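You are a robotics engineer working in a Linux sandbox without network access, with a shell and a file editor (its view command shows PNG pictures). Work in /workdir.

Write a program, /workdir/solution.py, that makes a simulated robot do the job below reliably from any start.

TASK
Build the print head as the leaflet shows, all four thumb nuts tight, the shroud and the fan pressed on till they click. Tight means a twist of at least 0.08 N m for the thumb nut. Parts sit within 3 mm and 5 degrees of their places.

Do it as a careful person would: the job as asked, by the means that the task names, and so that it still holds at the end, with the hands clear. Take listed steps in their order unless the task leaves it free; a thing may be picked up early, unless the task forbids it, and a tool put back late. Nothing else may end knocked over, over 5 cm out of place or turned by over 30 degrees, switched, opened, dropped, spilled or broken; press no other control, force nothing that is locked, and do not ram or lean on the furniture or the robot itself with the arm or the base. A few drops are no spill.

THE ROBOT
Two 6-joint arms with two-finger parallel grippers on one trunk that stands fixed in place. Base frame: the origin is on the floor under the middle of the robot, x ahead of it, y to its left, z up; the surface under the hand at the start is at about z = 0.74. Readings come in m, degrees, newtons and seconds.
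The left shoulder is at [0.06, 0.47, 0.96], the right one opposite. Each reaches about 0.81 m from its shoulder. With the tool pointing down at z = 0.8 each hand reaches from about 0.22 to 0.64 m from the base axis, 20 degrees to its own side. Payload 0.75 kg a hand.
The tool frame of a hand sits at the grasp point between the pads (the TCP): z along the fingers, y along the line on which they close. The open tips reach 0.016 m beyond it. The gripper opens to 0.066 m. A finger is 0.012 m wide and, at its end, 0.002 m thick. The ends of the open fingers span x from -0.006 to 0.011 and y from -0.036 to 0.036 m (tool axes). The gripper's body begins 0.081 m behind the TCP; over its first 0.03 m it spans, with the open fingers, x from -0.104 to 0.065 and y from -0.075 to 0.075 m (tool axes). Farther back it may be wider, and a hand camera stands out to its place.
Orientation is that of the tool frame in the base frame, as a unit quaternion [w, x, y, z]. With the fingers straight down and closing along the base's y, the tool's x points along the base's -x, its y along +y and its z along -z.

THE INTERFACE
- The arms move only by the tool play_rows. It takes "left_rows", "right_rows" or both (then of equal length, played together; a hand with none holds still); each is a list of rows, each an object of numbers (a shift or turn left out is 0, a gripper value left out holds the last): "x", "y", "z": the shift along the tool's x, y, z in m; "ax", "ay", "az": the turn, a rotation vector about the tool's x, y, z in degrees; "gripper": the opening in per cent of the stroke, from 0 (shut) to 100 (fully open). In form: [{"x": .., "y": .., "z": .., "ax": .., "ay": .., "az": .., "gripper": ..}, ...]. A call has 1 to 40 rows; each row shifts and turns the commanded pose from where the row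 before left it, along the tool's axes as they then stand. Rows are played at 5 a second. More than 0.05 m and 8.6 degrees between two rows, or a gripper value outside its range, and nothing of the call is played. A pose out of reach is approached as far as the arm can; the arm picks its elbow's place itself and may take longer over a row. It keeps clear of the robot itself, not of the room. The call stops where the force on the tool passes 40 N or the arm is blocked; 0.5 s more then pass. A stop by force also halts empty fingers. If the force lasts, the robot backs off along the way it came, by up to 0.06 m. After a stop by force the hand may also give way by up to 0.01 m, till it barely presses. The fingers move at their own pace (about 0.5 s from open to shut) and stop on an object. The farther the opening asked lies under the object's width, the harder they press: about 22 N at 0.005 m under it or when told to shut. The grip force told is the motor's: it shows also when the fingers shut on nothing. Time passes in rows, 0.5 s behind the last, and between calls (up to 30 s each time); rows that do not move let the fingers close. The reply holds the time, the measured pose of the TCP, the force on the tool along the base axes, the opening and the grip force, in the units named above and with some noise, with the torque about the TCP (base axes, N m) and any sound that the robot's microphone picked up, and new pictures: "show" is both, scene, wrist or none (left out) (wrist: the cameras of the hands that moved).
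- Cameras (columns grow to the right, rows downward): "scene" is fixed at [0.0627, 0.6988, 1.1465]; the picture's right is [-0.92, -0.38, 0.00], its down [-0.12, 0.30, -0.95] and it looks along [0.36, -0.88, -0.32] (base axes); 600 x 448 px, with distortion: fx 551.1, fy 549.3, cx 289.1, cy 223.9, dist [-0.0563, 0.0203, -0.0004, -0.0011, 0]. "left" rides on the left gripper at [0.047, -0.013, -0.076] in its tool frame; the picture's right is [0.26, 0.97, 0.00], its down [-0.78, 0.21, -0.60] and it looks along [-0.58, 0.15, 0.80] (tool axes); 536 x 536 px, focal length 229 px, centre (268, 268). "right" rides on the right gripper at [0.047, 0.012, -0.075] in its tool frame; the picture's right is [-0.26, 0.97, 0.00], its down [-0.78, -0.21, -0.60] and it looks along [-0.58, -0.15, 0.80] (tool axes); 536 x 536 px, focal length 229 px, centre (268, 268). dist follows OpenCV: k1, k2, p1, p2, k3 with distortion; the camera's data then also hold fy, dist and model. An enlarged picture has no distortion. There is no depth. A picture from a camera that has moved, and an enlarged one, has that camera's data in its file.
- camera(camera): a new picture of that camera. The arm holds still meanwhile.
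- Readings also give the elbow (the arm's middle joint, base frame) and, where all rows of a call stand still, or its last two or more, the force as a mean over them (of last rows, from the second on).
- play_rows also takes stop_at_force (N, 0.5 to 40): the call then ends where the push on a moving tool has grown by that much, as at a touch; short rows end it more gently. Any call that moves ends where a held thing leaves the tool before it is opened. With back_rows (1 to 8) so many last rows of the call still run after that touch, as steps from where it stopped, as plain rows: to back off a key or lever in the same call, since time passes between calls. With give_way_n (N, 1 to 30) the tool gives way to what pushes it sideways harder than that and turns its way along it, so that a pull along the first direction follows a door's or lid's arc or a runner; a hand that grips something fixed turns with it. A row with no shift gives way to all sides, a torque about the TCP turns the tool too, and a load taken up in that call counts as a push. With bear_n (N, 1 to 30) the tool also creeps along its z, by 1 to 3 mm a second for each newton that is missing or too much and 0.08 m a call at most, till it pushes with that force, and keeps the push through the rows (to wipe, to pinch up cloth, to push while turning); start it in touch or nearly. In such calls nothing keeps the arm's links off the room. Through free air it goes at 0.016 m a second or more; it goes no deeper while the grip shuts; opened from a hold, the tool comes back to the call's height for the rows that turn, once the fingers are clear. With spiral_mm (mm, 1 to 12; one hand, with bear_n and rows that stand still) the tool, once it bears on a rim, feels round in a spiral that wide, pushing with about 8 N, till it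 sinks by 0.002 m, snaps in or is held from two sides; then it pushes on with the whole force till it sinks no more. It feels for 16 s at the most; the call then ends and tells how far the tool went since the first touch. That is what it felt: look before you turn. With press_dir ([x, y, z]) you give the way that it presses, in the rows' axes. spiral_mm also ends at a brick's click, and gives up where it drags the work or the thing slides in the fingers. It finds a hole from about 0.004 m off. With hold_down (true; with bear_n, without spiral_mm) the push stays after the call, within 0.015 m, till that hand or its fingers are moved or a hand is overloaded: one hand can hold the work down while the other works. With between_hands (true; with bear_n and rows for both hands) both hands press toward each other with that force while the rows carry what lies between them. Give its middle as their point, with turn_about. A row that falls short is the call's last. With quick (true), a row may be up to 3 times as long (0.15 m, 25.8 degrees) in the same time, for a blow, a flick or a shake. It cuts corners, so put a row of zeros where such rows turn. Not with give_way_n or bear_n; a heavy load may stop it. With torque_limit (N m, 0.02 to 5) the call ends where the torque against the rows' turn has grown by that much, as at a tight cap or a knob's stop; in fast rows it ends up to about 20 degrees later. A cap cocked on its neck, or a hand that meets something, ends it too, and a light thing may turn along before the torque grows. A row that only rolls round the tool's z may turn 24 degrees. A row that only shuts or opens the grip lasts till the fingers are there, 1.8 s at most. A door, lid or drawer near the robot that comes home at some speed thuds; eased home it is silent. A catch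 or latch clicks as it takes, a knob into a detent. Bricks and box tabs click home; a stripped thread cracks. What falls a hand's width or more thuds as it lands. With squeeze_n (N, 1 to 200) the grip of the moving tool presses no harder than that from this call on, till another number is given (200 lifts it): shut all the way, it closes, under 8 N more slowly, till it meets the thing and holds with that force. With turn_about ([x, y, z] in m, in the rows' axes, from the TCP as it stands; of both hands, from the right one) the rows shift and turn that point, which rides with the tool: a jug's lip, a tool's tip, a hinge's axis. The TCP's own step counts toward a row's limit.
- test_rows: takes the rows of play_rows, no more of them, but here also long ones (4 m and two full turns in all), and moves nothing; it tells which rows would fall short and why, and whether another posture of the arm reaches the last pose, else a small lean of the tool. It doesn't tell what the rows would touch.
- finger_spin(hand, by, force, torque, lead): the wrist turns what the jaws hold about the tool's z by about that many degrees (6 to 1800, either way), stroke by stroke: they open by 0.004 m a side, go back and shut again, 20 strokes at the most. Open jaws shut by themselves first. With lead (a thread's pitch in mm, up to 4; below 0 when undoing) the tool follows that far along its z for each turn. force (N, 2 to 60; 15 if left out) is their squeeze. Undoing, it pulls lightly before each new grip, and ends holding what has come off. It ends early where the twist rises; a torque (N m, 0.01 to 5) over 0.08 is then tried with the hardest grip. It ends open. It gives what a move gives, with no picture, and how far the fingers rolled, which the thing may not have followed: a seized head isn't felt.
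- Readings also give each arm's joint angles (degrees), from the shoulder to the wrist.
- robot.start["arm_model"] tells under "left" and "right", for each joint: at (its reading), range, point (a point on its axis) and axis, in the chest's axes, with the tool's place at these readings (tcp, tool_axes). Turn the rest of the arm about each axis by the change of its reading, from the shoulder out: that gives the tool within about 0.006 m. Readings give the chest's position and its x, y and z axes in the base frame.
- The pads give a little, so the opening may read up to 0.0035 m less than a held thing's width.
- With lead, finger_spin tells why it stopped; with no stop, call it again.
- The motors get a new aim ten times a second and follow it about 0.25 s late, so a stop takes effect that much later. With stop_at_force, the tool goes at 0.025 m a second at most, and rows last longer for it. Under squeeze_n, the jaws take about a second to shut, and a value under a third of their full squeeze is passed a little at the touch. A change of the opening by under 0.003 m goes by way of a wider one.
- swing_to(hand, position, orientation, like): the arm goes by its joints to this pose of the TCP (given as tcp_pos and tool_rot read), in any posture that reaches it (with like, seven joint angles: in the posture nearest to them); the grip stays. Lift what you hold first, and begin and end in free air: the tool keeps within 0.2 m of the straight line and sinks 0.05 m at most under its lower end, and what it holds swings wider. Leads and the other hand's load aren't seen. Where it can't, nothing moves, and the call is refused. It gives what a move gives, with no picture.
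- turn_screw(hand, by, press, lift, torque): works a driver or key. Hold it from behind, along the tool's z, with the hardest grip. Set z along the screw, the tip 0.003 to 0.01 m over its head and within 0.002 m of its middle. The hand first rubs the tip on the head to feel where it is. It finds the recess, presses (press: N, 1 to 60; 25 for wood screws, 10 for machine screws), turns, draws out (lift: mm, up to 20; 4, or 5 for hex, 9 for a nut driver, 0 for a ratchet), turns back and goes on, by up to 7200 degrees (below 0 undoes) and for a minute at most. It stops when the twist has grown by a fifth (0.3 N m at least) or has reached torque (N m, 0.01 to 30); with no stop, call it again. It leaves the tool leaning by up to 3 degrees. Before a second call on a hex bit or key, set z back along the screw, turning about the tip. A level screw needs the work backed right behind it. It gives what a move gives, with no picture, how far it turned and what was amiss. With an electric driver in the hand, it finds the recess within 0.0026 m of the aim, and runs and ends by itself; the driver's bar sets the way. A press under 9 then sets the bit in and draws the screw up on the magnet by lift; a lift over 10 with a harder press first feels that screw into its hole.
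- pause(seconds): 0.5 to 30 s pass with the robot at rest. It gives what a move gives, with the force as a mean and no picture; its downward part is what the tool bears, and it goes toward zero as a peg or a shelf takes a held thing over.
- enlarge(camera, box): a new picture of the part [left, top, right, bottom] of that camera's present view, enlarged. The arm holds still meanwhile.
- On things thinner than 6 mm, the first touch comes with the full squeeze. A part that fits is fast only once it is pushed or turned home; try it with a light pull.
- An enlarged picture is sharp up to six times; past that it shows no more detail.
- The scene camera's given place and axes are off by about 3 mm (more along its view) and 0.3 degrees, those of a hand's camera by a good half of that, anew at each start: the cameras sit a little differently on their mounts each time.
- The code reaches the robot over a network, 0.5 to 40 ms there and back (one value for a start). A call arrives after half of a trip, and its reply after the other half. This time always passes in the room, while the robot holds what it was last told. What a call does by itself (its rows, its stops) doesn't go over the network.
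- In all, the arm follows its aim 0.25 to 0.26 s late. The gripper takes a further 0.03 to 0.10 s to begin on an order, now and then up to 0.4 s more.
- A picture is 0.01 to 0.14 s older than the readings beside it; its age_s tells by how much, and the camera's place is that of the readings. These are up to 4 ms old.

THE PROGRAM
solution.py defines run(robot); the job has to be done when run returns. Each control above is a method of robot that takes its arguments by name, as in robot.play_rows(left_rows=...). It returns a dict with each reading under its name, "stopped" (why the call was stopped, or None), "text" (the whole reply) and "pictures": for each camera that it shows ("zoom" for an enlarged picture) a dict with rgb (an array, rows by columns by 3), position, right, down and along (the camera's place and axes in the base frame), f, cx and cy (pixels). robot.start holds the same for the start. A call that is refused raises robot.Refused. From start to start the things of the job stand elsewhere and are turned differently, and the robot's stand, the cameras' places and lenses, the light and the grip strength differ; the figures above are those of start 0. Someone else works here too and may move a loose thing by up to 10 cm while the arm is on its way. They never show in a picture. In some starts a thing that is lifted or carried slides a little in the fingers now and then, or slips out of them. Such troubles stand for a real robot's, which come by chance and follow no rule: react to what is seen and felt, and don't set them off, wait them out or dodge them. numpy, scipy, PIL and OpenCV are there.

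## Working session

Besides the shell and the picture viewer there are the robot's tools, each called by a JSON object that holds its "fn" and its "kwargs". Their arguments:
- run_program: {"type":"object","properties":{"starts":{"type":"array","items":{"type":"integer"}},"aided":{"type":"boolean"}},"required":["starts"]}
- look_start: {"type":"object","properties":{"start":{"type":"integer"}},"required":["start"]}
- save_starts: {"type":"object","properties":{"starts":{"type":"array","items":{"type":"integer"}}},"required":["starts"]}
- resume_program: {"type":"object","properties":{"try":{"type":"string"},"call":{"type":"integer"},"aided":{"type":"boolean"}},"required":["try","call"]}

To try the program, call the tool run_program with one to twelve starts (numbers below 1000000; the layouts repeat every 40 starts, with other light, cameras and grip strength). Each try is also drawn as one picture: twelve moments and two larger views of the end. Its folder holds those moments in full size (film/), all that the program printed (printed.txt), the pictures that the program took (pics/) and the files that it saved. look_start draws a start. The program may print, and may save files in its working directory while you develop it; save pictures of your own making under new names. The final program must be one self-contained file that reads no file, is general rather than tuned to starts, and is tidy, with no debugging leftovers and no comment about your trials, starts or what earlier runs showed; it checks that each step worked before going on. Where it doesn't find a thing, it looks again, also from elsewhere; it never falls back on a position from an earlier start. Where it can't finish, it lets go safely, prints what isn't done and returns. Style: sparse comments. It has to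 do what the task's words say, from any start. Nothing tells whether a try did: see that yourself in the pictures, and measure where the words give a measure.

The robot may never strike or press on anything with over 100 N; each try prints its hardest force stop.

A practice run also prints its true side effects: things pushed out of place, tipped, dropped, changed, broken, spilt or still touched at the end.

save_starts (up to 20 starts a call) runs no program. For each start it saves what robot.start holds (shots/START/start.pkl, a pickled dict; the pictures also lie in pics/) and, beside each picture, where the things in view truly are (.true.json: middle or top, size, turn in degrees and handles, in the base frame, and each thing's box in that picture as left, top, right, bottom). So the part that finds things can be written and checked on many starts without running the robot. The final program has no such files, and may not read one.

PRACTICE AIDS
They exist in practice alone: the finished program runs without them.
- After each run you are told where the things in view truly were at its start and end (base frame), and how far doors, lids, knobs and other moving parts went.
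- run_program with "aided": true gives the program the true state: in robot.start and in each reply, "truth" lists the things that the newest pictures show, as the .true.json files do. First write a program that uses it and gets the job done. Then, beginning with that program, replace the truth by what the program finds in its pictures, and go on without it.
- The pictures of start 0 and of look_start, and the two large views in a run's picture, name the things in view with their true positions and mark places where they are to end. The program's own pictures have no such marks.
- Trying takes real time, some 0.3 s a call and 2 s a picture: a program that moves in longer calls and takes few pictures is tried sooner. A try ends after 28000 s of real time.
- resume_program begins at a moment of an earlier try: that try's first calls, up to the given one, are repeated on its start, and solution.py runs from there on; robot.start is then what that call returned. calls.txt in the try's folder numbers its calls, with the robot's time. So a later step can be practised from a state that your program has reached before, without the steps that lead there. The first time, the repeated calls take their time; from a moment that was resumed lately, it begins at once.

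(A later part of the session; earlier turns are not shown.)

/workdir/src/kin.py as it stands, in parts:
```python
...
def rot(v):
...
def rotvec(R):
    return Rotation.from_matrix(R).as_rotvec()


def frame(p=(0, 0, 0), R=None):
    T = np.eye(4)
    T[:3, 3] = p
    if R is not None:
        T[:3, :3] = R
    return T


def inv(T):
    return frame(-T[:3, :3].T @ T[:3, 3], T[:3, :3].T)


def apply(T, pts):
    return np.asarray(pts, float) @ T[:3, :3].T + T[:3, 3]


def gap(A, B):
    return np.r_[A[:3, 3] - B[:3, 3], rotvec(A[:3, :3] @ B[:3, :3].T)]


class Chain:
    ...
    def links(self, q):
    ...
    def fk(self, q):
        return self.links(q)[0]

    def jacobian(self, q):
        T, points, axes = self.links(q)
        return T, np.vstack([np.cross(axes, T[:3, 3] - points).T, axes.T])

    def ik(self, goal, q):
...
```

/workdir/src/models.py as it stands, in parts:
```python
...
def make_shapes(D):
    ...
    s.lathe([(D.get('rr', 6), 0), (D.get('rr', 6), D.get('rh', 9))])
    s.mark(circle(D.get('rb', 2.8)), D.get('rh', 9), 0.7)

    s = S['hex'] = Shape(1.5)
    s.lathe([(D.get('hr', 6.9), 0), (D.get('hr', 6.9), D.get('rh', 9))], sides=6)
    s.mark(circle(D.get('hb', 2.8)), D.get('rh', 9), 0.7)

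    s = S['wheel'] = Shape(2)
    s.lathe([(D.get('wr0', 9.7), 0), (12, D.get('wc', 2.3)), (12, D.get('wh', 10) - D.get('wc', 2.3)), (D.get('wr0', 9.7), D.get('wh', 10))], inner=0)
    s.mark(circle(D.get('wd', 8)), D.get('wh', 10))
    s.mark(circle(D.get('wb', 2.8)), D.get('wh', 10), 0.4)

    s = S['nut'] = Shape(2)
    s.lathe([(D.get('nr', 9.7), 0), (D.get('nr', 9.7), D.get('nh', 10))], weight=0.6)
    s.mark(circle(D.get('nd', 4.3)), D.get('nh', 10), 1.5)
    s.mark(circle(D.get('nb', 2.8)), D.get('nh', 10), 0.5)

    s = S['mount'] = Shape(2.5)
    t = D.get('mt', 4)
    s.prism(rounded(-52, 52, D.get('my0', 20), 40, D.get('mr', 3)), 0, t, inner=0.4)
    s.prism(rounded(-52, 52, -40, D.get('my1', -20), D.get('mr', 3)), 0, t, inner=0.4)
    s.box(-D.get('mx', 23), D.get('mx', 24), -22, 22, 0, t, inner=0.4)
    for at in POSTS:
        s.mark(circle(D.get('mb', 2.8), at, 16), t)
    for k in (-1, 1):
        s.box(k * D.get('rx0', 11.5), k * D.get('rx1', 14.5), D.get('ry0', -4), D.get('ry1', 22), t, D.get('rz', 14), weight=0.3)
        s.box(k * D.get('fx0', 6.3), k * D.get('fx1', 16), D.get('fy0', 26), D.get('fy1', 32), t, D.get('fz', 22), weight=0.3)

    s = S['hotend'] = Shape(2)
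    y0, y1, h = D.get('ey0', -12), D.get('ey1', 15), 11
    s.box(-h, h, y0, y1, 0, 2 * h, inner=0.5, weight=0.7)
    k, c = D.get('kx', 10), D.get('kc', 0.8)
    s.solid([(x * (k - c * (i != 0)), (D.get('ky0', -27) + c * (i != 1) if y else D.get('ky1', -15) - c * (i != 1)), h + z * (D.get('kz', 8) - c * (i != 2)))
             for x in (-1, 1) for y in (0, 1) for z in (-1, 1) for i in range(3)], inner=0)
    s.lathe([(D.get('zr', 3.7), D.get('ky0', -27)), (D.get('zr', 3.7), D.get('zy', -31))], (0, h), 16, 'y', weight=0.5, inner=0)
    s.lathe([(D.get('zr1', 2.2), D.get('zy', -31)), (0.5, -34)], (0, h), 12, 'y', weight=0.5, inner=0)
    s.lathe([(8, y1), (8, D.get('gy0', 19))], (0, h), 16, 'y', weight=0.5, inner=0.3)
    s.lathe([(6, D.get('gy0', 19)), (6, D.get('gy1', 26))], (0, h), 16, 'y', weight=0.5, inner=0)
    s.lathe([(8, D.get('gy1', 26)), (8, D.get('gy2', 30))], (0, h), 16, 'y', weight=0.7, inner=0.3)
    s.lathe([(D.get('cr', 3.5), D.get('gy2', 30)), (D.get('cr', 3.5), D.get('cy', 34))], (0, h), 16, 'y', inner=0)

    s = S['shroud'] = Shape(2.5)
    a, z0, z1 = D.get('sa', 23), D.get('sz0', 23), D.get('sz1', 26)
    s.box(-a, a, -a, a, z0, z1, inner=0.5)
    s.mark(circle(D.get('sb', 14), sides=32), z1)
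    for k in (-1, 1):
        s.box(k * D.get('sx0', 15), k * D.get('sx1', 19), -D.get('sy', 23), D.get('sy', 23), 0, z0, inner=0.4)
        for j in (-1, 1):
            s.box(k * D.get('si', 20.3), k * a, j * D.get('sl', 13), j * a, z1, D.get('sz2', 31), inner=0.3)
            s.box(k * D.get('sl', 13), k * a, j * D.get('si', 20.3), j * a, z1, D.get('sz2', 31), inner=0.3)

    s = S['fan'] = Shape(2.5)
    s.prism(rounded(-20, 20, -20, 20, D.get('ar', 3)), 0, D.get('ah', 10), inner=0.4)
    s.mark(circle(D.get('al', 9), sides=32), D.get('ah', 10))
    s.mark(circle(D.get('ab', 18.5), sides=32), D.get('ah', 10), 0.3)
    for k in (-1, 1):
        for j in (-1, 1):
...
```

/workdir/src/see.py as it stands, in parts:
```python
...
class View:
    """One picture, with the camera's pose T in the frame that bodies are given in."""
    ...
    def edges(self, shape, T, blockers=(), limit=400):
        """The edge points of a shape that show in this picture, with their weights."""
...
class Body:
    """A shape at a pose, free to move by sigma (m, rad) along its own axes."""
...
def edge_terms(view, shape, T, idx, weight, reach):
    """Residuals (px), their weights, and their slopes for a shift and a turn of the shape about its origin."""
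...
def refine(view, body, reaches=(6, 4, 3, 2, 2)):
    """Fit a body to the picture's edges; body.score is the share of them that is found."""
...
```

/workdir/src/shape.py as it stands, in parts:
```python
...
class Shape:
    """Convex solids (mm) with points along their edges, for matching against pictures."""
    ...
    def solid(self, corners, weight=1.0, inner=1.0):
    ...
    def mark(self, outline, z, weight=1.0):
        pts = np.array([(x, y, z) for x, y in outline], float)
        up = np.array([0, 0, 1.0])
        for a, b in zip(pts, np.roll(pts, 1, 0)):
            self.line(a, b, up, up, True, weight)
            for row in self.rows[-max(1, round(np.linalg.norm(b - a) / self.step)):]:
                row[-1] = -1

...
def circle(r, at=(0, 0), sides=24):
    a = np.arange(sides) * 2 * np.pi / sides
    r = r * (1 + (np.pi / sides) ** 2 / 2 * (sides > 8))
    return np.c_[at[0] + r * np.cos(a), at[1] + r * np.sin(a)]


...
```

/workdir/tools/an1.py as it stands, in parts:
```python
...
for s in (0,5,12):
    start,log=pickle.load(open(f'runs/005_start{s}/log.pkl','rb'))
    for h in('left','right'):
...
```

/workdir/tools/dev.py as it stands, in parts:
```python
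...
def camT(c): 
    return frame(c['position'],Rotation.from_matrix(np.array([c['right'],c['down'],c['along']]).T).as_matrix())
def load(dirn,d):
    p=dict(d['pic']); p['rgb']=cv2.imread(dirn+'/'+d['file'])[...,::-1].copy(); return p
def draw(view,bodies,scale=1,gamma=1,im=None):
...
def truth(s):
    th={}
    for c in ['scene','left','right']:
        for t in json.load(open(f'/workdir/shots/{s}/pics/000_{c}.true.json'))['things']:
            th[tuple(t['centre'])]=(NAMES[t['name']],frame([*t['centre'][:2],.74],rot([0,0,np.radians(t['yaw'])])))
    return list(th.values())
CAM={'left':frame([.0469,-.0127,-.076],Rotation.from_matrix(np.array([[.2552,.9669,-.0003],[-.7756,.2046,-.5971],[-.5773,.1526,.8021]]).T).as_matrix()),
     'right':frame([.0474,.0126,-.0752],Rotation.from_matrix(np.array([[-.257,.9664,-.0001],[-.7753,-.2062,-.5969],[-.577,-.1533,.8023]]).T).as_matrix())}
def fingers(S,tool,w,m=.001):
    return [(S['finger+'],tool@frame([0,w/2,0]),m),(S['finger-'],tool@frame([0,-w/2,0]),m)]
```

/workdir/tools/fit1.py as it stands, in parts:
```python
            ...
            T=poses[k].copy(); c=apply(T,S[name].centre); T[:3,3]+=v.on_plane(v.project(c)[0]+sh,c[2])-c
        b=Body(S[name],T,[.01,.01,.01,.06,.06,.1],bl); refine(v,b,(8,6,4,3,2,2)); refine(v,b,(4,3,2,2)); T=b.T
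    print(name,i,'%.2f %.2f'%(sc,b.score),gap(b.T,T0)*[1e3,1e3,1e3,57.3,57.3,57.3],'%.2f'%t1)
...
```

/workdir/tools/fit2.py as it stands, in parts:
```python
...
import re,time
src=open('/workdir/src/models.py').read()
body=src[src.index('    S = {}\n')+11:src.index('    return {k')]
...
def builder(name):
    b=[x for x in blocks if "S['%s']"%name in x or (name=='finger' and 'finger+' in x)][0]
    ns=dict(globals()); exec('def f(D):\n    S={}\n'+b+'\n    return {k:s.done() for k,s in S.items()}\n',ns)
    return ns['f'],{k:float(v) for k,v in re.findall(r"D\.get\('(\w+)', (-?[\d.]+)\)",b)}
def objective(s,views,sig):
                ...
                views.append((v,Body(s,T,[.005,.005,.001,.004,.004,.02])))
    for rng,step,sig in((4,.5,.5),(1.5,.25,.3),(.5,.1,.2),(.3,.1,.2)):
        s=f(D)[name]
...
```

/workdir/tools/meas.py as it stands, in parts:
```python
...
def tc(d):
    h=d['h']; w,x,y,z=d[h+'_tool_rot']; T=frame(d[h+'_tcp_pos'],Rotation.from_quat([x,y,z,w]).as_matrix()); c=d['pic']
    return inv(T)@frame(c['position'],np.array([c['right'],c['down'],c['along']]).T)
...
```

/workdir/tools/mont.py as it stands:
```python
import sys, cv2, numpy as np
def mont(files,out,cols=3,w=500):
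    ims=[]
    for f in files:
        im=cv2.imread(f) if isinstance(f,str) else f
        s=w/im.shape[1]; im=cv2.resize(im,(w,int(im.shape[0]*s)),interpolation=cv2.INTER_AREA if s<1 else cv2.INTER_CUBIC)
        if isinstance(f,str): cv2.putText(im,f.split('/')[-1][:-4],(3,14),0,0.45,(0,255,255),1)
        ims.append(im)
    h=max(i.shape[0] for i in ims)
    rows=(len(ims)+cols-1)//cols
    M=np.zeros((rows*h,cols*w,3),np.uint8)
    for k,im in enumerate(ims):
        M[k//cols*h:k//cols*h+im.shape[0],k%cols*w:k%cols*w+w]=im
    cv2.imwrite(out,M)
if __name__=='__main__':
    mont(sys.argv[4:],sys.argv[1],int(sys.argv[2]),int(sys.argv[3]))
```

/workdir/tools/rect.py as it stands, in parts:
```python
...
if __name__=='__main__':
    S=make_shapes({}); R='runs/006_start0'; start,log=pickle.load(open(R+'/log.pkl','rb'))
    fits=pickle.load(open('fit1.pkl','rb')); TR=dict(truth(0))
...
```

View /workdir/view/a.png

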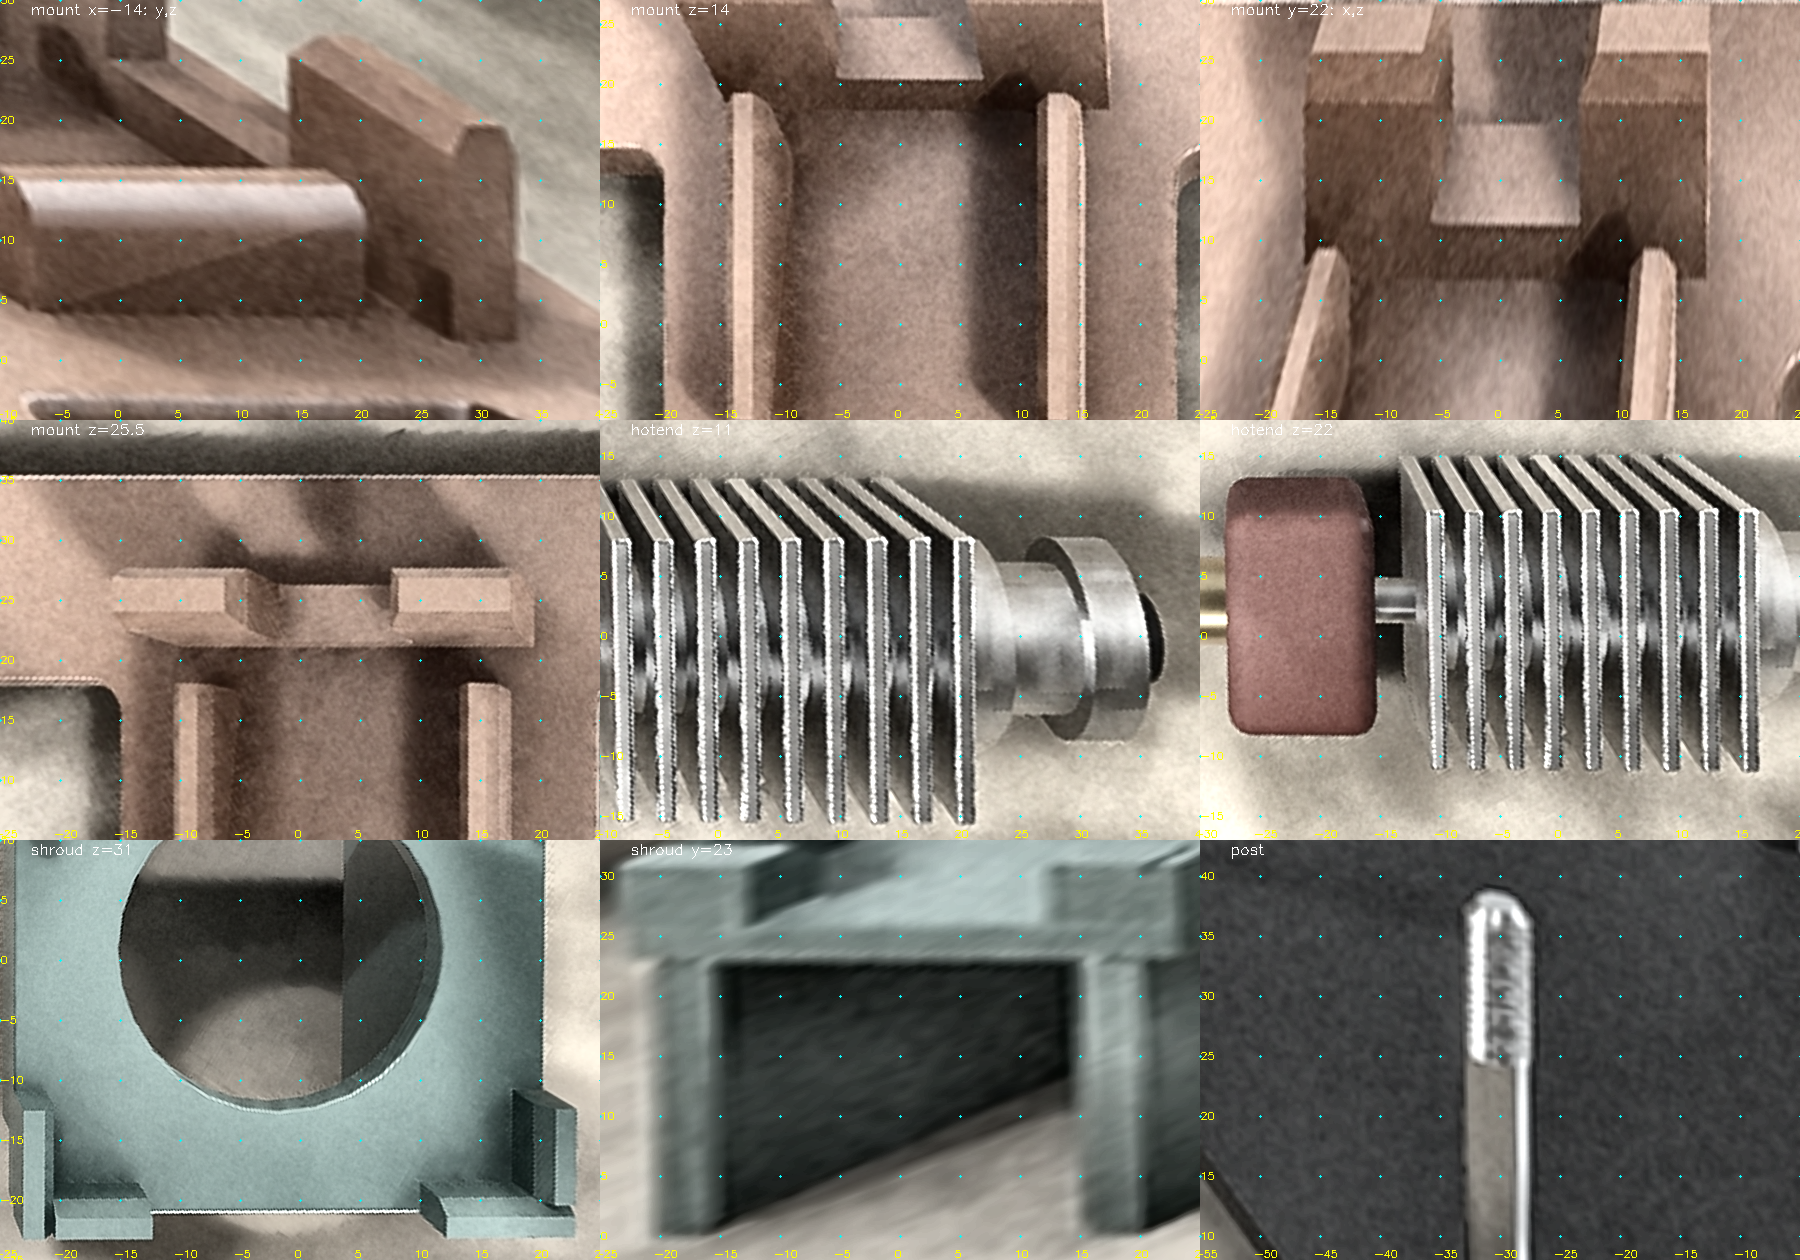

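```bash
cd /workdir; python3 - <<'EOF'
s=open('src/models.py').read()
i=s.index("        s.box(k * D.get('rx0'"); j=s.index("    s = S['hotend']")
s=s[:i]+'''        s.solid([(k * x, y, z) for y in (D.get('ry0', -7), D.get('ry1', 20)) for x, z in
                 [(11.3, t), (14.7, t), (11.3, D.get('rzc', 12)), (14.7, D.get('rzc', 12)), (12.3, D.get('rz', 14.3)), (13.7, D.get('rz', 14.3))]], weight=0.3, inner=0.5)
        y0, y1, x0, x1 = D.get('fy0', 24.2), D.get('fy1', 29.4), 6.2, D.get('fx1', 16.2)
        s.solid([(k * x, y, z) for z, d in ((t, 0), (D.get('fzc', 22.5), 0), (D.get('fz', 25.3), 1.2)) for x in (x0 + d, x1) for y in (y0 + d, y1 - d)], weight=0.3)

'''+s[j:]
s=s.replace("'mx', 23","'mx', 23").replace("'mb', 2.8","'mb', 2.9").replace("'ey0', -12","'ey0', -11.3").replace("'gy0', 19","'gy0', 20").replace("'sx1', 19","'sx1', 20").replace("'si', 20.3","'si', 20.6").replace("'sl', 13","'sl', 12.3").replace("'wr0', 9.7","'wr0', 9.9").replace("'wc', 2.3","'wc', 2.2").replace("'wb', 2.8","'wb', 3.2")
s=s.replace("    s.mark(circle(D.get('nb', 2.8)), D.get('nh', 10), 0.5)\n","")
s=s.replace("    s.box(-h, h, y0, y1, 0, 2 * h, inner=0.5, weight=0.7)\n","""    s.box(-h, h, y0, y1, 0, 2 * h, inner=0.3, weight=0.6)
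""").replace("'kz', 8","'kz', 7.7").replace("'ky1', -15","'ky1', -14.7")
open('src/models.py','w').write(s)
s=open('tools/fit2.py').read()
s=s.replace("((4,.5,.5),(1.5,.25,.3),(.5,.1,.2),(.3,.1,.2))","((.6,.2,.3),(.3,.1,.2))")
open('tools/fit2.py','w').write(s)
EOF
python3 tools/fit2.py mount hotend plate
cat > tools/fit3.py <<'EOF'
from dev import *
from fit2 import builder,objective
f,D=builder('finger')
def pair(D,w):
    F=f(D); s=Shape(); import copy
    a,b=F['finger+'],F['finger-']; s=copy.copy(a); o=np.array([0,w/2,0])
    s.pts=np.vstack([a.pts+o,b.pts-o])
    for k in('dirs','n1','n2','sharp','weight'): setattr(s,k,np.concatenate([getattr(a,k),getattr(b,k)]))
    s.solids=[(np.c_[p[:,:3],p[:,3]-p[:,:3]@d],c+d,r,v+d) for x,d in((a,o),(b,-o)) for p,c,r,v in x.solids]
    s.weight=s.weight*(s.pts[:,2]>-.025)
    return s
V=[]
for st in range(20):
    d=pickle.load(open(f'shots/{st}/start.pkl','rb'))
    for h in('left','right'):
        V.append((h,st,View(d['pictures'][h],CAM[h]),d[h+'_grip_width']))
s=pair(D,.066); B=[Body(s,np.eye(4),[.003]*3+[.003]*3) for v in V]
for it in range(4):
    s=pair(D,.066)
    for (h,st,v,w),b in zip(V,B): b.shape=s; refine(v,b,(8,6,4,3,2,2))
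    E=np.array([gap(b.T,np.eye(4)) for b in B])*[1e3,1e3,1e3,57.3,57.3,57.3]
    print(E[::2].mean(0),E[1::2].mean(0),E.std(0),np.mean([b.score for b in B]))
    for k in D:
        vals=D[k]+np.arange(-2,2.01,.25)/(1+it)*(1 if k[0]=='t' else 2)
        D[k]=round(float(vals[np.argmax([objective(pair({**D,k:x},.066),[(v[2],b) for v,b in zip(V[:16],B)],.4)-.1*abs(x-D[k]) for x in vals])]),2)
    print(D)
print(E[:,:3].round(1).T)
mont([draw(v[2],[b],2,.6)[300:800,100:900] for v,b in list(zip(V,B))[:4]],'view/a.png',2,800)
EOF
python3 tools/fit3.py
```

```text
mount {'mt': 4.1, 'my0': 20.0, 'mr': 3.1, 'my1': -20.0, 'mx': 23.1, 'mb': 2.9, 'ry0': -7.9, 'ry1': 19.1, 'rzc': 12.8, 'rz': 14.5, 'fy0': 24.0, 'fy1': 28.8, 'fx1': 17.0, 'fzc': 22.8, 'fz': 25.4} [0.85, 0.86, 0.85, 0.84, 0.83]
hotend {'ey0': -10.6, 'ey1': 14.9, 'kx': 10.0, 'kc': 0.7, 'ky0': -27.0, 'ky1': -14.5, 'kz': 7.5, 'zr': 3.8, 'zy': -31.2, 'zr1': 2.6, 'gy0': 20.2, 'gy1': 26.2, 'gy2': 30.1, 'cr': 3.2, 'cy': 34.0} [0.53, 0.64, 0.59, 0.55, 0.68]
plate {'pr': 5.6, 'pt': 3.0, 'bx': 16.0, 'by0': 34.4, 'by1': 43.1, 'bz': 11.7, 'pc': 36.8, 'ptr': 0.6, 'ph': 38.3} [0.71, 0.8, 0.82, 0.8, 0.8]
[-1.88 -0.16  1.47 -0.01  0.03  0.03] [-1.29 -0.59  0.95  0.01  0.05 -0.03] [1.42 1.15 3.04 0.03 0.03 0.06] 0.5948644040495076
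{'tx1': 11.0, 'tx0': 1.3, 'qx1': 24.0, 'qy': 5.5, 'qx0': -16.5, 'qx2': 24.0, 'qy1': 22.0}
[-2.35 -0.42  0.67 -0.01  0.03  0.02] [-1.21 -0.55  0.72  0.01  0.05 -0.03] [1.67 1.08 3.39 0.04 0.03 0.09] 0.670011682902771
{'tx1': 11.12, 'tx0': 1.43, 'qx1': 24.0, 'qy': 5.25, 'qx0': -16.75, 'qx2': 23.75, 'qy1': 22.25}
[-2.35 -0.46 -0.23 -0.03  0.02  0.05] [-1.11 -0.51  0.43  0.02  0.03 -0.03] [1.78 1.09 2.96 0.05 0.02 0.09] 0.7305168684286901
{'tx1': 11.12, 'tx0': 1.43, 'qx1': 24.0, 'qy': 5.08, 'qx0': -16.58, 'qx2': 23.75, 'qy1': 22.25}
[-2.36 -0.49 -0.56 -0.03  0.02  0.04] [-1.07 -0.49  0.34  0.02  0.03 -0.03] [1.78 1.09 3.03 0.05 0.02 0.1 ] 0.7425238267658253
{'tx1': 11.12, 'tx0': 1.43, 'qx1': 24.0, 'qy': 4.96, 'qx0': -16.58, 'qx2': 23.75, 'qy1': 22.12}
[[-1.3 -1.2 -4.2 -1.7 -2.3  0.7 -4.3  0.6 -3.2 -3.4  0.6 -2.5  0.3  0.   2.1 -2.9 -0.2  0.8 -2.9 -1.3 -2.5 -0.4 -3.1 -2.2 -5.  -0.7 -4.9  0.9 -3.8 -2.  -3.4  0.  -2.2  0.2 -1.5 -2.5 -4.5 -2.  -0.9
  -2.2]
 [-2.  -1.7 -0.   0.  -2.2 -2.7 -0.1 -0.9 -1.4 -0.   1.7 -0.4  0.8  0.1  0.2 -1.2 -2.9 -0.6 -0.1  0.4 -0.5  2.   0.6 -1.4 -0.3 -1.1 -1.  -2.5 -0.2  0.4 -0.3 -0.6 -0.3 -0.9 -1.7 -0.  -0.3  1.4  0.3
  -0.2]
 [-5.4  2.7  2.5  1.1 -4.1 -0.2  1.5 -6.9 -1.2  4.2  1.5  1.  -8.8 -1.7 -4.5  2.4  2.6 -1.1 -0.7  1.9  0.5  2.4  0.3  1.2  2.5  1.8  1.7 -0.3  3.5  0.8 -0.9  0.9 -3.8 -7.2 -0.5  2.8  2.7  0.2 -0.6
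   0.8]]
```

View /workdir/view/a.png

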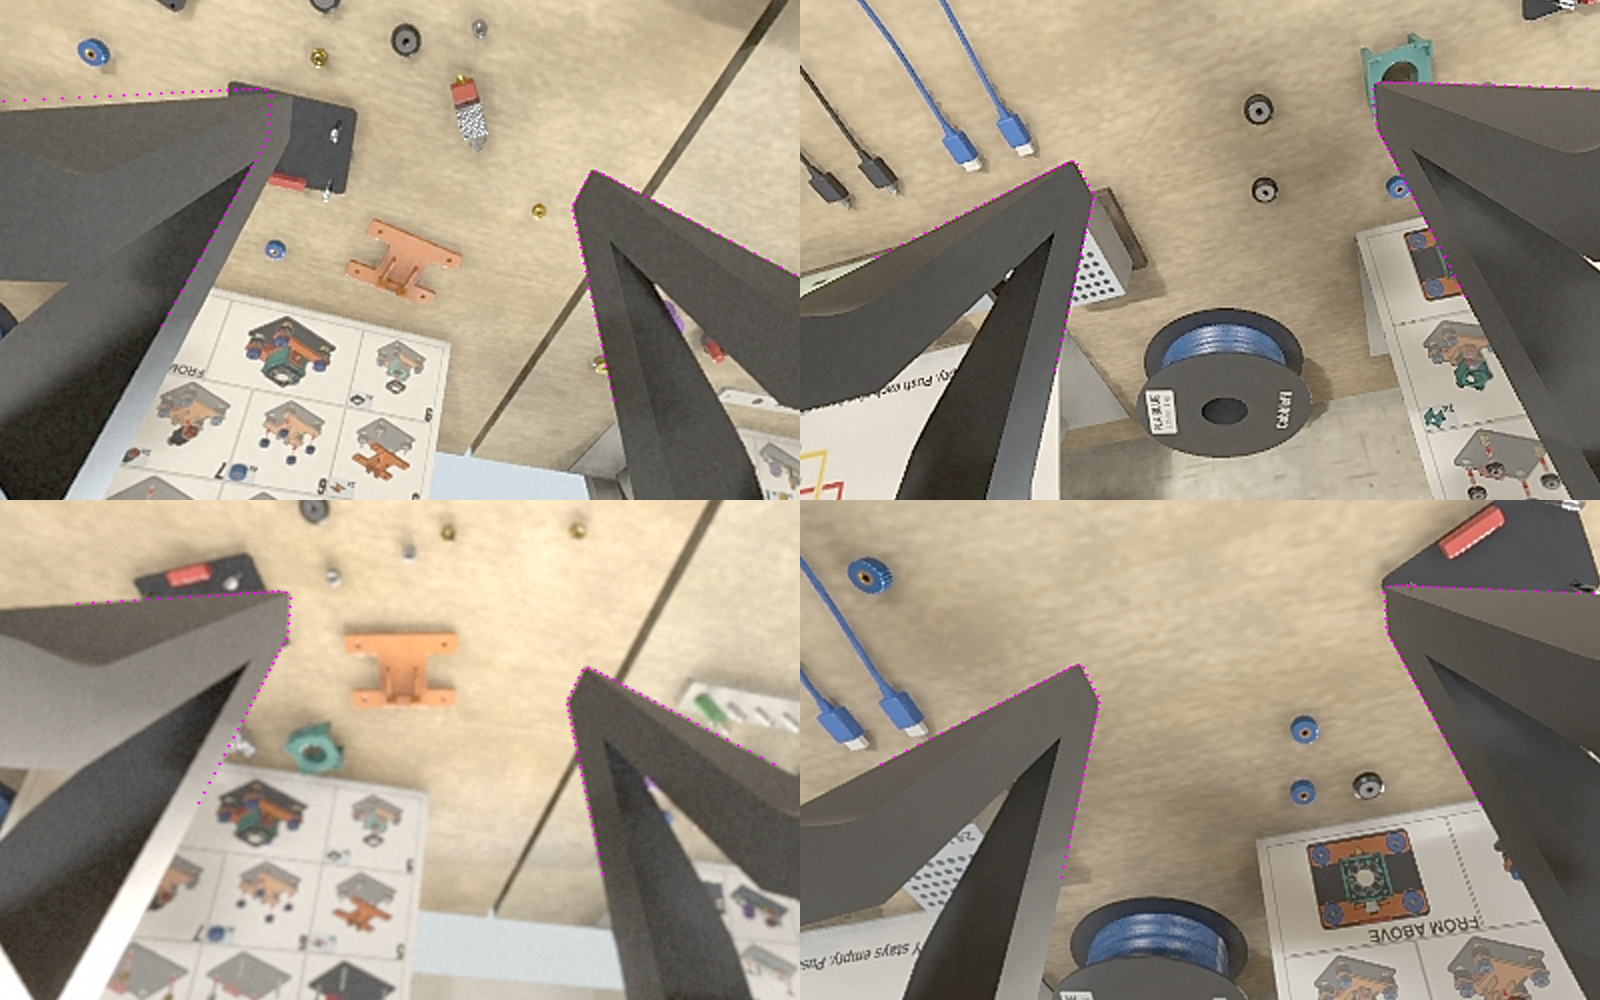

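```bash
cd /workdir; python3 - <<'EOF'
import re
s=open('src/models.py').read()
new={'mt':4,'ry0':-8,'ry1':19,'rzc':12.8,'rz':14.5,'fy0':24,'fy1':29,'fx1':16.8,'fzc':23,'fz':25.4,'ey0':-10.8,'kz':7.5,'ky1':-14.5,'zr':3.8,'zr1':2.6,'gy0':20.2,'gy1':26.2,'cr':3.2,'by0':34.5,'bz':11.7,'pc':36.8,'ptr':1.2,'ph':38.3,'tx1':9.4,'tx0':-0.3,'qx1':22.3,'qy':5,'qx0':-18.3,'qx2':22,'qy1':22}
for k,v in new.items(): s=re.sub(r"'%s', -?[\d.]+"%k,"'%s', %s"%(k,v),s)
open('src/models.py','w').write(s)
s=open('tools/fit3.py').read()
s=s.replace("V.append((h,st,View(d['pictures'][h],CAM[h]),","w,x,y,z=d[h+'_tool_rot']; C=inv(frame(d[h+'_tcp_pos'],Rotation.from_quat([x,y,z,w]).as_matrix()))@camT(d['pictures'][h]); st<6 and print(h,gap(C,CAM[h])*[1e3,1e3,1e3,57.3,57.3,57.3],d['pictures'][h]['f']); V.append((h,st,View(d['pictures'][h],C),")
s=s.replace("for it in range(4):","""for k,v in enumerate(V):
    c=[]
    for dz in(-.004,0,.004):
        for dx,dy in((0,0),(.002,0),(-.002,0),(0,.002),(0,-.002)):
            b=Body(s,np.eye(4),[.003]*3+[.003]*3); b.T=frame([dx,dy,dz]); c.append(refine(v[2],b))
    B[k]=max(c,key=lambda b:b.score)
for it in range(2):""").replace("(8,6,4,3,2,2)","(4,3,2,2)")
open('tools/fit3.py','w').write(s)
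EOF
python3 tools/fit3.py
cat > tools/fit4.py <<'EOF'
from dev import *
S=make_shapes({})
def fit_cam(v,TR,bl):
    T0=v.T.copy(); H=None
    for step,reach in enumerate((6,5,4,3,2,2)):
        A=[];
        for n,T in TR:
            idx,w=v.edges(S[n],T,bl,120)
            if len(idx)<6: continue
            r,ww,J=edge_terms(v,S[n],T,idx,w,reach); J[:,3:]+=np.cross(T[:3,3]-v.T[:3,3],J[:,:3]); A.append(np.c_[J,r,ww,w])
        if not A: return 0,0
        A=np.vstack(A); J,r,w=A[:,:6],A[:,6],A[:,7]; x=np.zeros(6)
        for sc in(reach,reach/2,reach/3):
            rw=w/(1+((r-J@x)/sc)**2)**2; H=J.T@(J*rw[:,None])+np.eye(6)*100; x=np.linalg.solve(H,J.T@(rw*r))
        v.T=frame(v.T[:3,3]-x[:3],rot(-x[3:])@v.T[:3,:3])
    return (w*np.exp(-(r-J@x)**2/1.5)).sum()/A[:,8].sum(),np.sqrt(np.linalg.inv(H).diagonal()[3:].max())*57.3
for s in map(int,sys.argv[1:]):
    R=f'runs/005_start{s}'; start,log=pickle.load(open(R+'/log.pkl','rb')); TR=truth(s); out=[]
    ds=[d for d in log if 'pic' in d]; guess={}
    Vs=[View(load(R,d),camT(d['pic'])) for d in ds]
    def tool(d): 
        h=d['h'];w,x,y,z=d[h+'_tool_rot'];return frame(d[h+'_tcp_pos'],Rotation.from_quat([x,y,z,w]).as_matrix())
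    res=[None]*len(ds); rng=np.random.default_rng(0)
    for rnd in range(4):
        for i,(d,v) in enumerate(zip(ds,Vs)):
            C=inv(tool(d))@camT(d['pic']); Tr=tool(d)
            good=sorted([(np.linalg.norm(tool(e)[:3,3]-Tr[:3,3]),r[2]) for e,r in zip(ds,res) if r and r[0]>.6 and e['h']==d['h']],key=lambda a:a[0])
            if res[i] and res[i][0]>.6: cands=[res[i][2]]
            elif good: cands=[g[1] for g in good[:3]]
            else: cands=[np.r_[rng.normal(0,.002,3),rng.normal(0,.035,3)] for _ in range(8)]
            best=None
            for e in cands:
                Tt=frame(Tr[:3,3]+e[:3],rot(e[3:])@Tr[:3,:3]); v.T=Tt@C
                sc,sd=fit_cam(v,TR,fingers(S,Tt,.066,.003))
                if best is None or sc>best[0]: best=(sc,sd,gap(v.T@inv(C),Tr),v.T.copy())
            res[i]=best
        if rnd>0:
            TR2=[]
            for n,T in TR:
                g=[]
                for d,v,r in zip(ds,Vs,res):
                    if r[0]>.55:
                        v.T=r[3]; b=refine(v,Body(S[n],T,[.001,.001,0,0,0,.01],fingers(S,r[3]@inv(CAM[d['h']]),.066,.003)),(3,2,2))
                        if b.score>.6 and b.count>25: g.append(gap(b.T,T))
                g=np.median(g,0) if g else np.zeros(6); TR2.append((n,frame(T[:3,3]+g[:3],rot(g[3:])@T[:3,:3])))
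            TR=TR2
    pickle.dump((start,[(d,tool(d),*r) for d,r in zip(ds,res)]),open(f'cal{s}.pkl','wb'))
    print(s,sum(r[0]>.6 for r in res),len(res))
EOF
(python3 tools/fit4.py 5 > o1.txt 2>&1 &); time python3 tools/fit4.py 0 12; cat o1.txt; python3 - <<'EOF'
import pickle,numpy as np
np.set_printoptions(precision=1,suppress=True,linewidth=200)
start,L=pickle.load(open('cal0.pkl','rb'))
for d,T,sc,sd,e,_ in L[:34]:
    if sc>.55: print(d['h'][0],d['tag'],np.array(d[d['h']+'_joint angles'])[[0,1,3,5,6]].round(),'%.2f %.2f'%(sc,sd),e*[1e3,1e3,1e3,57.3,57.3,57.3])
EOF
```

```text
left [-0.87 -0.42 -0.22  0.    0.01 -0.04] 229.2
right [ 0.18  0.14  0.   -0.08 -0.05  0.02] 229.2
left [-1.16  1.42 -0.52 -0.03  0.01 -0.  ] 229.2
right [ 0.38 -0.86 -0.14  0.03  0.06 -0.05] 229.2
left [ 0.68 -1.03 -0.06 -0.03  0.2  -0.21] 229.2
right [-0.65  0.55 -0.06  0.03  0.12 -0.19] 229.2
left [-0.94  0.26 -0.02  0.1  -0.04  0.02] 229.2
right [ 0.75  0.19  0.23  0.07 -0.02 -0.  ] 229.2
left [ 0.96  1.17 -0.08  0.06  0.1  -0.15] 229.2
right [-0.97 -0.76  0.29 -0.02  0.02 -0.12] 229.2
left [ 0.81  1.57 -0.44  0.05  0.04 -0.02] 229.2
right [-0.55 -0.95  0.16  0.03  0.01 -0.04] 229.2
[-1.67  0.14  1.05 -0.06  0.    0.09] [-1.31 -0.16  1.65  0.04  0.01 -0.06] [1.89 1.15 1.54 0.06 0.02 0.1 ] 0.8616880613021785
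{'tx1': 9.4, 'tx0': -0.3, 'qx1': 22.3, 'qy': 5.0, 'qx0': -18.8, 'qx2': 22.0, 'qy1': 22.0}
[-1.58  0.14  0.76 -0.06 -0.01  0.1 ] [-1.21 -0.15  1.34  0.05  0.01 -0.06] [1.89 1.15 1.55 0.07 0.02 0.1 ] 0.8743615040512006
{'tx1': 9.4, 'tx0': -0.42, 'qx1': 22.3, 'qy': 5.0, 'qx0': -18.8, 'qx2': 22.0, 'qy1': 22.0}
[[-2.8  0.8 -3.5  0.6 -1.8 -4.4 -3.5 -1.3 -0.2 -2.5 -2.9 -1.2 -3.1  2.2 -3.1 -2.1 -0.8 -3.8 -1.9  1.   0.9 -4.4 -2.5  0.1 -1.8  0.6 -1.5 -5.2 -1.2 -0.7 -2.   2.5 -1.  -3.3  2.2 -2.1 -1.9 -1.   1.
  -0.2]
 [ 0.4 -1.4  1.4 -0.8  0.1  0.4 -0.   1.4 -0.1 -0.6  0.9 -1.3 -2.5  0.4  0.3 -1.1 -0.7  2.2 -1.5  1.5  0.2 -1.3  0.4 -1.2  1.3 -1.7 -1.1  0.1  1.4 -0.4 -0.5 -0.3  1.8  1.9 -1.5 -0.3  1.   0.5  1.5
  -1. ]
 [ 0.5  2.3  1.8  0.6  3.2  1.8  1.3  3.8 -1.6  4.1  1.9  0.7  0.9 -2.   0.4  2.2  2.2  2.2 -1.4  1.6 -0.1 -1.3 -0.1  1.   1.8  1.5  1.3  1.   3.   0.6 -1.5  0.8  2.6  3.2 -1.4  2.6  1.9 -0.2 -1.4
   0.3]]
0 65 68
12 67 68
5 64 68
l big [ 34.  23. 100.  58. -15.] 0.60 0.16 [ 0.5 -1.3 -8.2 -1.3 -0.1  3.2]
l back1 [ 34.  23. 100.  58. -15.] 0.57 0.39 [ 0.9 -0.2 -7.1 -1.5  0.3  3.2]
l back-1 [ 34.  25. 100.  57. -15.] 0.56 0.42 [ 0.6 -1.  -8.2 -1.4 -0.4  3.2]
l big [54. 34. 69. 78. 18.] 0.70 0.11 [-1.8 -0.5 -2.8 -0.9  0.3  3.3]
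l big [56. 52. 42. 64. -1.] 0.75 0.09 [-1.5  0.3 -2.4 -1.8  1.   3. ]
l big [ 44.  23. 100.  59.  10.] 0.61 0.17 [-1.6 -0.9 -1.4 -0.4  0.5  3.5]
l big [58. 33. 82. 66.  8.] 0.68 0.08 [-2.6 -0.7 -2.  -0.7  0.1  3.4]
l back1 [59. 34. 81. 67.  8.] 0.67 0.08 [-2.8 -0.6 -2.  -0.6  0.1  3.4]
l back-1 [58. 36. 80. 66.  8.] 0.67 0.07 [-2.7 -0.7 -2.  -0.6  0.   3.4]
l big [ 48.  52.  44.  71. -99.] 0.63 0.08 [-1.1  0.7 -2.  -1.5  0.4  3.1]
l big [34. 50. 47. 85.  8.] 0.68 0.34 [-1.5 -2.  -2.5  0.2 -0.   3.5]
l big [ 38.  30.  81.  71. -14.] 0.64 0.13 [-1.6  0.2 -3.5 -1.   0.2  3.3]
l back1 [ 38.  30.  80.  72. -14.] 0.65 0.12 [-2.4  0.1 -3.5 -1.   0.   3.4]
l back-1 [ 38.  32.  80.  71. -15.] 0.66 0.12 [-1.9  0.1 -3.2 -1.   0.   3.4]
l big [58. 25. 94. 64. 90.] 0.68 0.28 [-0.5 -1.8 -0.7 -0.3  0.9  3.5]
l big [35. 28. 84. 69.  8.] 0.64 0.31 [-1.6 -4.1 -0.   0.7  0.2  3.7]
l big [ 41.  52.  43.  83. -52.] 0.67 0.11 [-2.1 -0.  -1.9 -0.9 -0.1  3.3]
l big [ 47.  12. 108.  62. -10.] 0.66 0.10 [-2.  -0.4 -4.1 -0.9  0.1  3.5]
l back1 [ 47.  11. 108.  62. -10.] 0.66 0.11 [-2.1 -0.2 -3.9 -1.   0.2  3.5]
l back-1 [ 47.  13. 107.  61. -10.] 0.67 0.11 [-1.8 -0.3 -4.3 -1.   0.1  3.5]
l big [ 47.  18. 108.  55.  86.] 0.63 1.84 [ 1.1 -3.1 -0.4  0.6  0.8  2.9]
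l big [31. 36. 66. 80.  1.] 0.63 0.26 [ 2.8 -4.9  0.4  1.1  1.1  3.3]
l big [ 62.  51.  44.  72. -45.] 0.71 0.10 [-2.8  0.2 -2.1 -1.5  0.5  3.2]
l big [46. 53. 48. 62. -5.] 0.65 0.12 [-1.9  0.6 -3.4 -1.8  0.1  3.2]
l back1 [46. 53. 47. 63. -5.] 0.63 0.11 [-1.7  0.4 -3.6 -1.8  0.2  3.2]
l back-1 [46. 55. 47. 63. -5.] 0.63 0.11 [-1.8  0.3 -3.6 -1.8  0.1  3.2]
l big [28. 36. 81. 65.  3.] 0.70 0.80 [ 0.1 -2.5  2.   1.5  1.   3.7]
l big [42. 52. 42. 76. 16.] 0.72 0.32 [-1.6  0.1 -4.3 -1.4  0.1  3.2]
l big [ 32.  28.  83.  72. -80.] 0.66 0.10 [-1.6  1.3 -3.5 -0.9 -0.1  3.4]
l big [50. 50. 42. 77. 10.] 0.74 0.11 [-1.6 -0.1 -3.  -1.4  0.4  3.1]
l back1 [50. 51. 41. 78. 10.] 0.73 0.10 [-1.8  0.1 -3.  -1.5  0.4  3.1]
l back-1 [50. 53. 40. 78. 10.] 0.68 0.11 [-1.7 -0.3 -3.  -1.4  0.4  3.1]
l big [ 58.  37.  76.  69. -40.] 0.69 0.08 [-2.   0.3 -2.3 -1.   0.4  3.4]
real	1m1.382s
user	0m58.886s
sys	0m1.072s
```

```bash
cd /workdir; cat > tools/an2.py <<'EOF'
from dev import *
U=np.array([1e3]*3+[57.3]*3)
def skew(v): return np.array([[0,-v[2],v[1]],[v[2],0,-v[0]],[-v[1],v[0],0]])
for mode in('off','off+sag','off+sag+bl','off+sag+base'):
 print(mode)
 for s in(0,5,12):
  start,L=pickle.load(open(f'cal{s}.pkl','rb'))
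  for h in('left','right'):
    c=Chain(start,h); A=[];b=[];W=[]
    for d,T,sc,sd,e,_ in L:
        if d['h']!=h or sc<.6 or sd>.2: continue
        q=c.ik(T,np.radians(d[h+'_joint angles'])[c.used]); _,J=c.jacobian(q); _,P,Ax=c.links(q)
        cols=[J,np.vstack([T[:3,:3],np.zeros((3,3))])]
        if 'sag' in mode:
            m=[(.8,(P[1]+P[2])/2,1),(.9,(P[2]+P[4])/2,2),(.9,apply(T,[-.005,0,-.12]),4)]
            tau=np.array([sum(Ax[j]@np.cross(p-P[j],[0,0,-9.8*k]) for k,p,l in m if l>=j) for j in(1,2,4)])
            cols.append(J[:,[1,2,4]]*tau)
        if 'bl' in mode:
            qc=c.ik(d['cmd'],q); cols.append(J*np.sign(qc-q-np.radians([0,-1.2,-.55,.08,.15,0])))
        if 'base' in mode: cols.append(np.eye(6)[:,:3])
        A.append(np.hstack(cols)); b.append(e); W.append(np.r_[[1/.0005]*3,[1/np.radians(.15)]*3]*min(1,.1/sd))
    A=np.array(A);b=np.array(b);W=np.array(W)
    M=(A*W[...,None]).reshape(-1,A.shape[2]); x=np.linalg.solve(M.T@M+np.eye(M.shape[1])*100,M.T@(b*W).ravel())
    print(' ',s,h[0],len(b),'rms',(b-A@x).std(0)*U,'dq',x[:6]*57.3,'cam',x[6:9]*1e3,x[9:12]*57.3,x[12:]*(57.3 if 'bl' in mode else 1e3))
EOF
python3 tools/an2.py
```

```text
off
  0 l 24 rms [1.14 0.84 1.34 0.2  0.28 0.07] dq [-0.18 -0.16  1.06  0.74 -1.55  2.92] cam [ 1.19 -1.11 -0.87] [] []
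  0 r 33 rms [0.48 0.65 0.6  0.37 0.37 0.09] dq [-0.85 -0.39  0.56  2.56 -0.7   0.07] cam [-1.88  1.74 -1.47] [] []
  5 l 23 rms [1.12 1.61 0.97 0.18 0.33 0.09] dq [-1.12 -1.    1.56  3.94 -2.35  2.14] cam [ 4.31 -0.25 -0.32] [] []
  5 r 34 rms [1.32 2.05 0.92 0.18 0.41 0.07] dq [-0.43 -0.45  1.3   3.53 -2.91  0.3 ] cam [ 2.09  0.78 -3.86] [] []
  12 l 28 rms [1.21 1.73 1.06 0.26 0.33 0.13] dq [-0.2  -0.49  1.41  2.34 -3.48 -0.47] cam [ 2.74 -0.24 -4.87] [] []
  12 r 30 rms [0.98 1.1  0.45 0.17 0.23 0.06] dq [ 0.4   0.14  0.91 -0.04 -2.49 -4.17] cam [-2.65  2.73 -4.64] [] []
off+sag
  0 l 24 rms [0.69 0.47 1.39 0.22 0.23 0.07] dq [-0.16  1.76 -3.4   0.74 -2.04  2.94] cam [ 1.01 -0.83 -4.46] [-0.21  1.31 -2.5 ] []
  0 r 33 rms [0.54 0.62 0.57 0.38 0.33 0.09] dq [-0.86 -1.41  0.91  2.56 -0.32  0.06] cam [-2.09  1.82  1.98] [ 0.08 -0.13  0.99] []
  5 l 23 rms [0.74 1.03 0.79 0.22 0.36 0.09] dq [-1.14  0.72 -3.52  3.94 -2.91  2.13] cam [ 3.53 -0.27 -1.75] [-0.22  1.51 -0.45] []
  5 r 34 rms [0.99 1.79 1.13 0.2  0.41 0.07] dq [-0.43  0.67 -2.12  3.54 -3.62  0.3 ] cam [ 0.74  0.66 -6.52] [-0.15  1.16 -1.79] []
  12 l 28 rms [1.11 1.56 1.18 0.27 0.33 0.13] dq [-0.19  0.36 -0.97  2.34 -3.84 -0.46] cam [ 2.35 -0.05 -6.25] [-0.11  0.74 -0.19] []
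  12 r 30 rms [0.93 1.11 0.45 0.17 0.23 0.06] dq [ 0.4  -0.03  0.8  -0.04 -2.45 -4.17] cam [-2.75  2.69 -4.25] [ 0.01  0.04 -0.21] []
off+sag+bl
  0 l 24 rms [0.67 0.47 1.39 0.22 0.23 0.07] dq [-0.16  1.77 -3.62  0.74 -2.06  2.95] cam [ 1.01 -0.83 -4.53] [-0.21  1.37 -2.59] [-0.01 -0.03 -0.02  0.01  0.   -0.  ]
  0 r 33 rms [0.53 0.64 0.56 0.37 0.32 0.1 ] dq [-0.86 -1.39  0.92  2.55 -0.27  0.07] cam [-1.94  1.84  2.12] [ 0.08 -0.15  0.99] [ 0.01  0.   -0.   -0.05 -0.    0.02]
  5 l 23 rms [0.73 1.   0.79 0.23 0.36 0.09] dq [-1.13  0.74 -3.62  3.94 -2.96  2.13] cam [ 3.46 -0.23 -2.1 ] [-0.22  1.55 -0.57] [ 0.01 -0.04 -0.01 -0.02  0.02 -0.01]
  5 r 34 rms [1.06 1.71 1.09 0.2  0.4  0.11] dq [-0.43  0.66 -2.06  3.52 -3.43  0.29] cam [ 1.37  0.83 -5.81] [-0.14  1.08 -1.74] [ 0.06  0.01  0.   -0.1   0.   -0.01]
  12 l 28 rms [1.17 1.45 1.16 0.28 0.32 0.13] dq [-0.17  0.31 -0.71  2.33 -3.85 -0.44] cam [ 2.32  0.1  -6.29] [-0.1   0.67 -0.11] [ 0.03 -0.01 -0.05 -0.03  0.01  0.01]
  12 r 30 rms [0.93 1.11 0.46 0.17 0.23 0.06] dq [ 0.4  -0.04  0.83 -0.05 -2.45 -4.18] cam [-2.74  2.69 -4.26] [ 0.01  0.03 -0.22] [-0.01 -0.   -0.01 -0.01  0.   -0.03]
off+sag+base
  0 l 24 rms [0.48 0.32 1.27 0.19 0.2  0.07] dq [-0.2   0.3  -1.6   0.75 -0.51  2.9 ] cam [ 0.54 -0.49 -4.57] [-0.05  0.47 -2.63] [-1.96  1.33 -8.35]
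  0 r 33 rms [0.46 0.59 0.56 0.37 0.33 0.09] dq [-0.65 -1.25  0.92  2.57 -0.39  0.28] cam [-1.98  1.88  3.27] [ 0.07 -0.13  1.22] [ 1.54 -1.37  1.94]
  5 l 23 rms [0.63 0.41 0.71 0.18 0.33 0.09] dq [-1.38 -1.35 -0.15  3.94 -0.89  1.88] cam [ 2.75  0.52 -2.95] [ 0.    0.13 -0.37] [ -4.27   0.43 -11.94]
  5 r 34 rms [0.58 0.45 0.95 0.21 0.28 0.06] dq [-1.11  0.11 -1.03  3.53 -1.59 -0.38] cam [-0.08  0.54 -4.93] [ 0.02  0.05 -1.75] [-9.92 -1.8  -4.91]
  12 l 28 rms [0.81 0.59 1.01 0.26 0.33 0.12] dq [-0.69  0.48 -0.49  2.34 -2.55 -0.95] cam [ 1.16  0.84 -2.25] [-0.03  0.05 -0.15] [-8.3   1.14  0.11]
  12 r 30 rms [0.59 0.44 0.46 0.18 0.25 0.07] dq [-0.14  0.77 -0.35 -0.05 -2.04 -4.7 ] cam [-2.6   1.46 -0.34] [-0.02  0.08 -0.13] [-6.8   1.56  3.99]
```

```bash
cd /workdir; cat >> src/kin.py <<'EOF'

    def read(self, reply, side):
        """Joint angles from a reply, sharpened by the finer readings of the TCP and the elbow."""
        coarse = np.radians(reply[side + '_joint angles'])[self.used]
        T, points, axes = self.links(coarse)
        J = np.vstack([np.cross(axes, T[:3, 3] - points).T, axes.T])
        elbow = np.cross(axes, points[2] - points).T * (np.arange(6) < 2)
        w = np.r_[[1 / 1e-4] * 3, [1 / 2e-3] * 3, [1 / 1.5e-4] * 3, [1 / 2e-3] * 6]
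        A = np.vstack([J, elbow, np.eye(6)]) * w[:, None]
        b = np.r_[gap(read_pose(reply, side), T), reply[side + '_elbow'] - points[2], np.zeros(6)] * w
        return coarse + np.linalg.lstsq(A, b, rcond=None)[0]


def read_pose(reply, side):
    w, x, y, z = reply[side + '_tool_rot']
    return frame(reply[side + '_tcp_pos'], Rotation.from_quat([x, y, z, w]).as_matrix())

EOF
cat > exp3.py <<'EOF'
import pickle
def tool(yaw,tilt=0.):
    return rot([0,0,yaw])@rot([0,-tilt,0])@np.diag([-1.,1,-1])
def run(robot):
    log=[]; rng=np.random.default_rng(1)
    def swing(h,T):
        x,y,z,w=Rotation.from_matrix(T[:3,:3]).as_quat()
        return robot.swing_to(hand=h,position=T[:3,3].tolist(),orientation=[w,x,y,z])
    swing('left',frame([0.33,0.42,0.98],tool(0)))
    h='right'; c=Chain(robot.start,h); T=frame([0.33,-.02,0.84],tool(1.0))
    r=swing(h,T); st={'q':c.ik(T,c.read(r,h))}
    def step(dq,n,tag,hold=0):
        rows=[]
        for i in range(n):
            q=st['q']+np.radians(dq)/n; D=inv(c.fk(st['q']))@c.fk(q); st['q']=q
            rows.append(dict(zip(('x','y','z','ax','ay','az'),np.r_[D[:3,3],np.degrees(rotvec(D[:3,:3]))].tolist())))
        r=robot.play_rows(right_rows=rows+[{'x':0}]*hold)
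        log.append((tag,np.degrees(st['q']),np.degrees(c.read(r,h)),r[h+'_force']))
    u=np.array([1,1,-1,1,1,1.]); B=np.array([.3,2,.8,.3,.5,.5])
    step(u*(B+1),3,'pre')
    for i in range(16): step(u*.05,1,'fine')
    for i in range(3): step(u*0,1,'wait')
    step(-u*(B+1),3,'pre')
    for i in range(16): step(-u*.05,1,'fine')
    for n in(1,3,8):
        for k in range(3):
            for sg in(1,-1):
                step(sg*u*(B+1),n,'rev%d'%n)
                for j in range(2): step(sg*u*.4,n,'on%d'%n)
    pickle.dump(log,open('log.pkl','wb'))
EOF
cat src/kin.py exp3.py > solution.py
```

```text
(no output)
```

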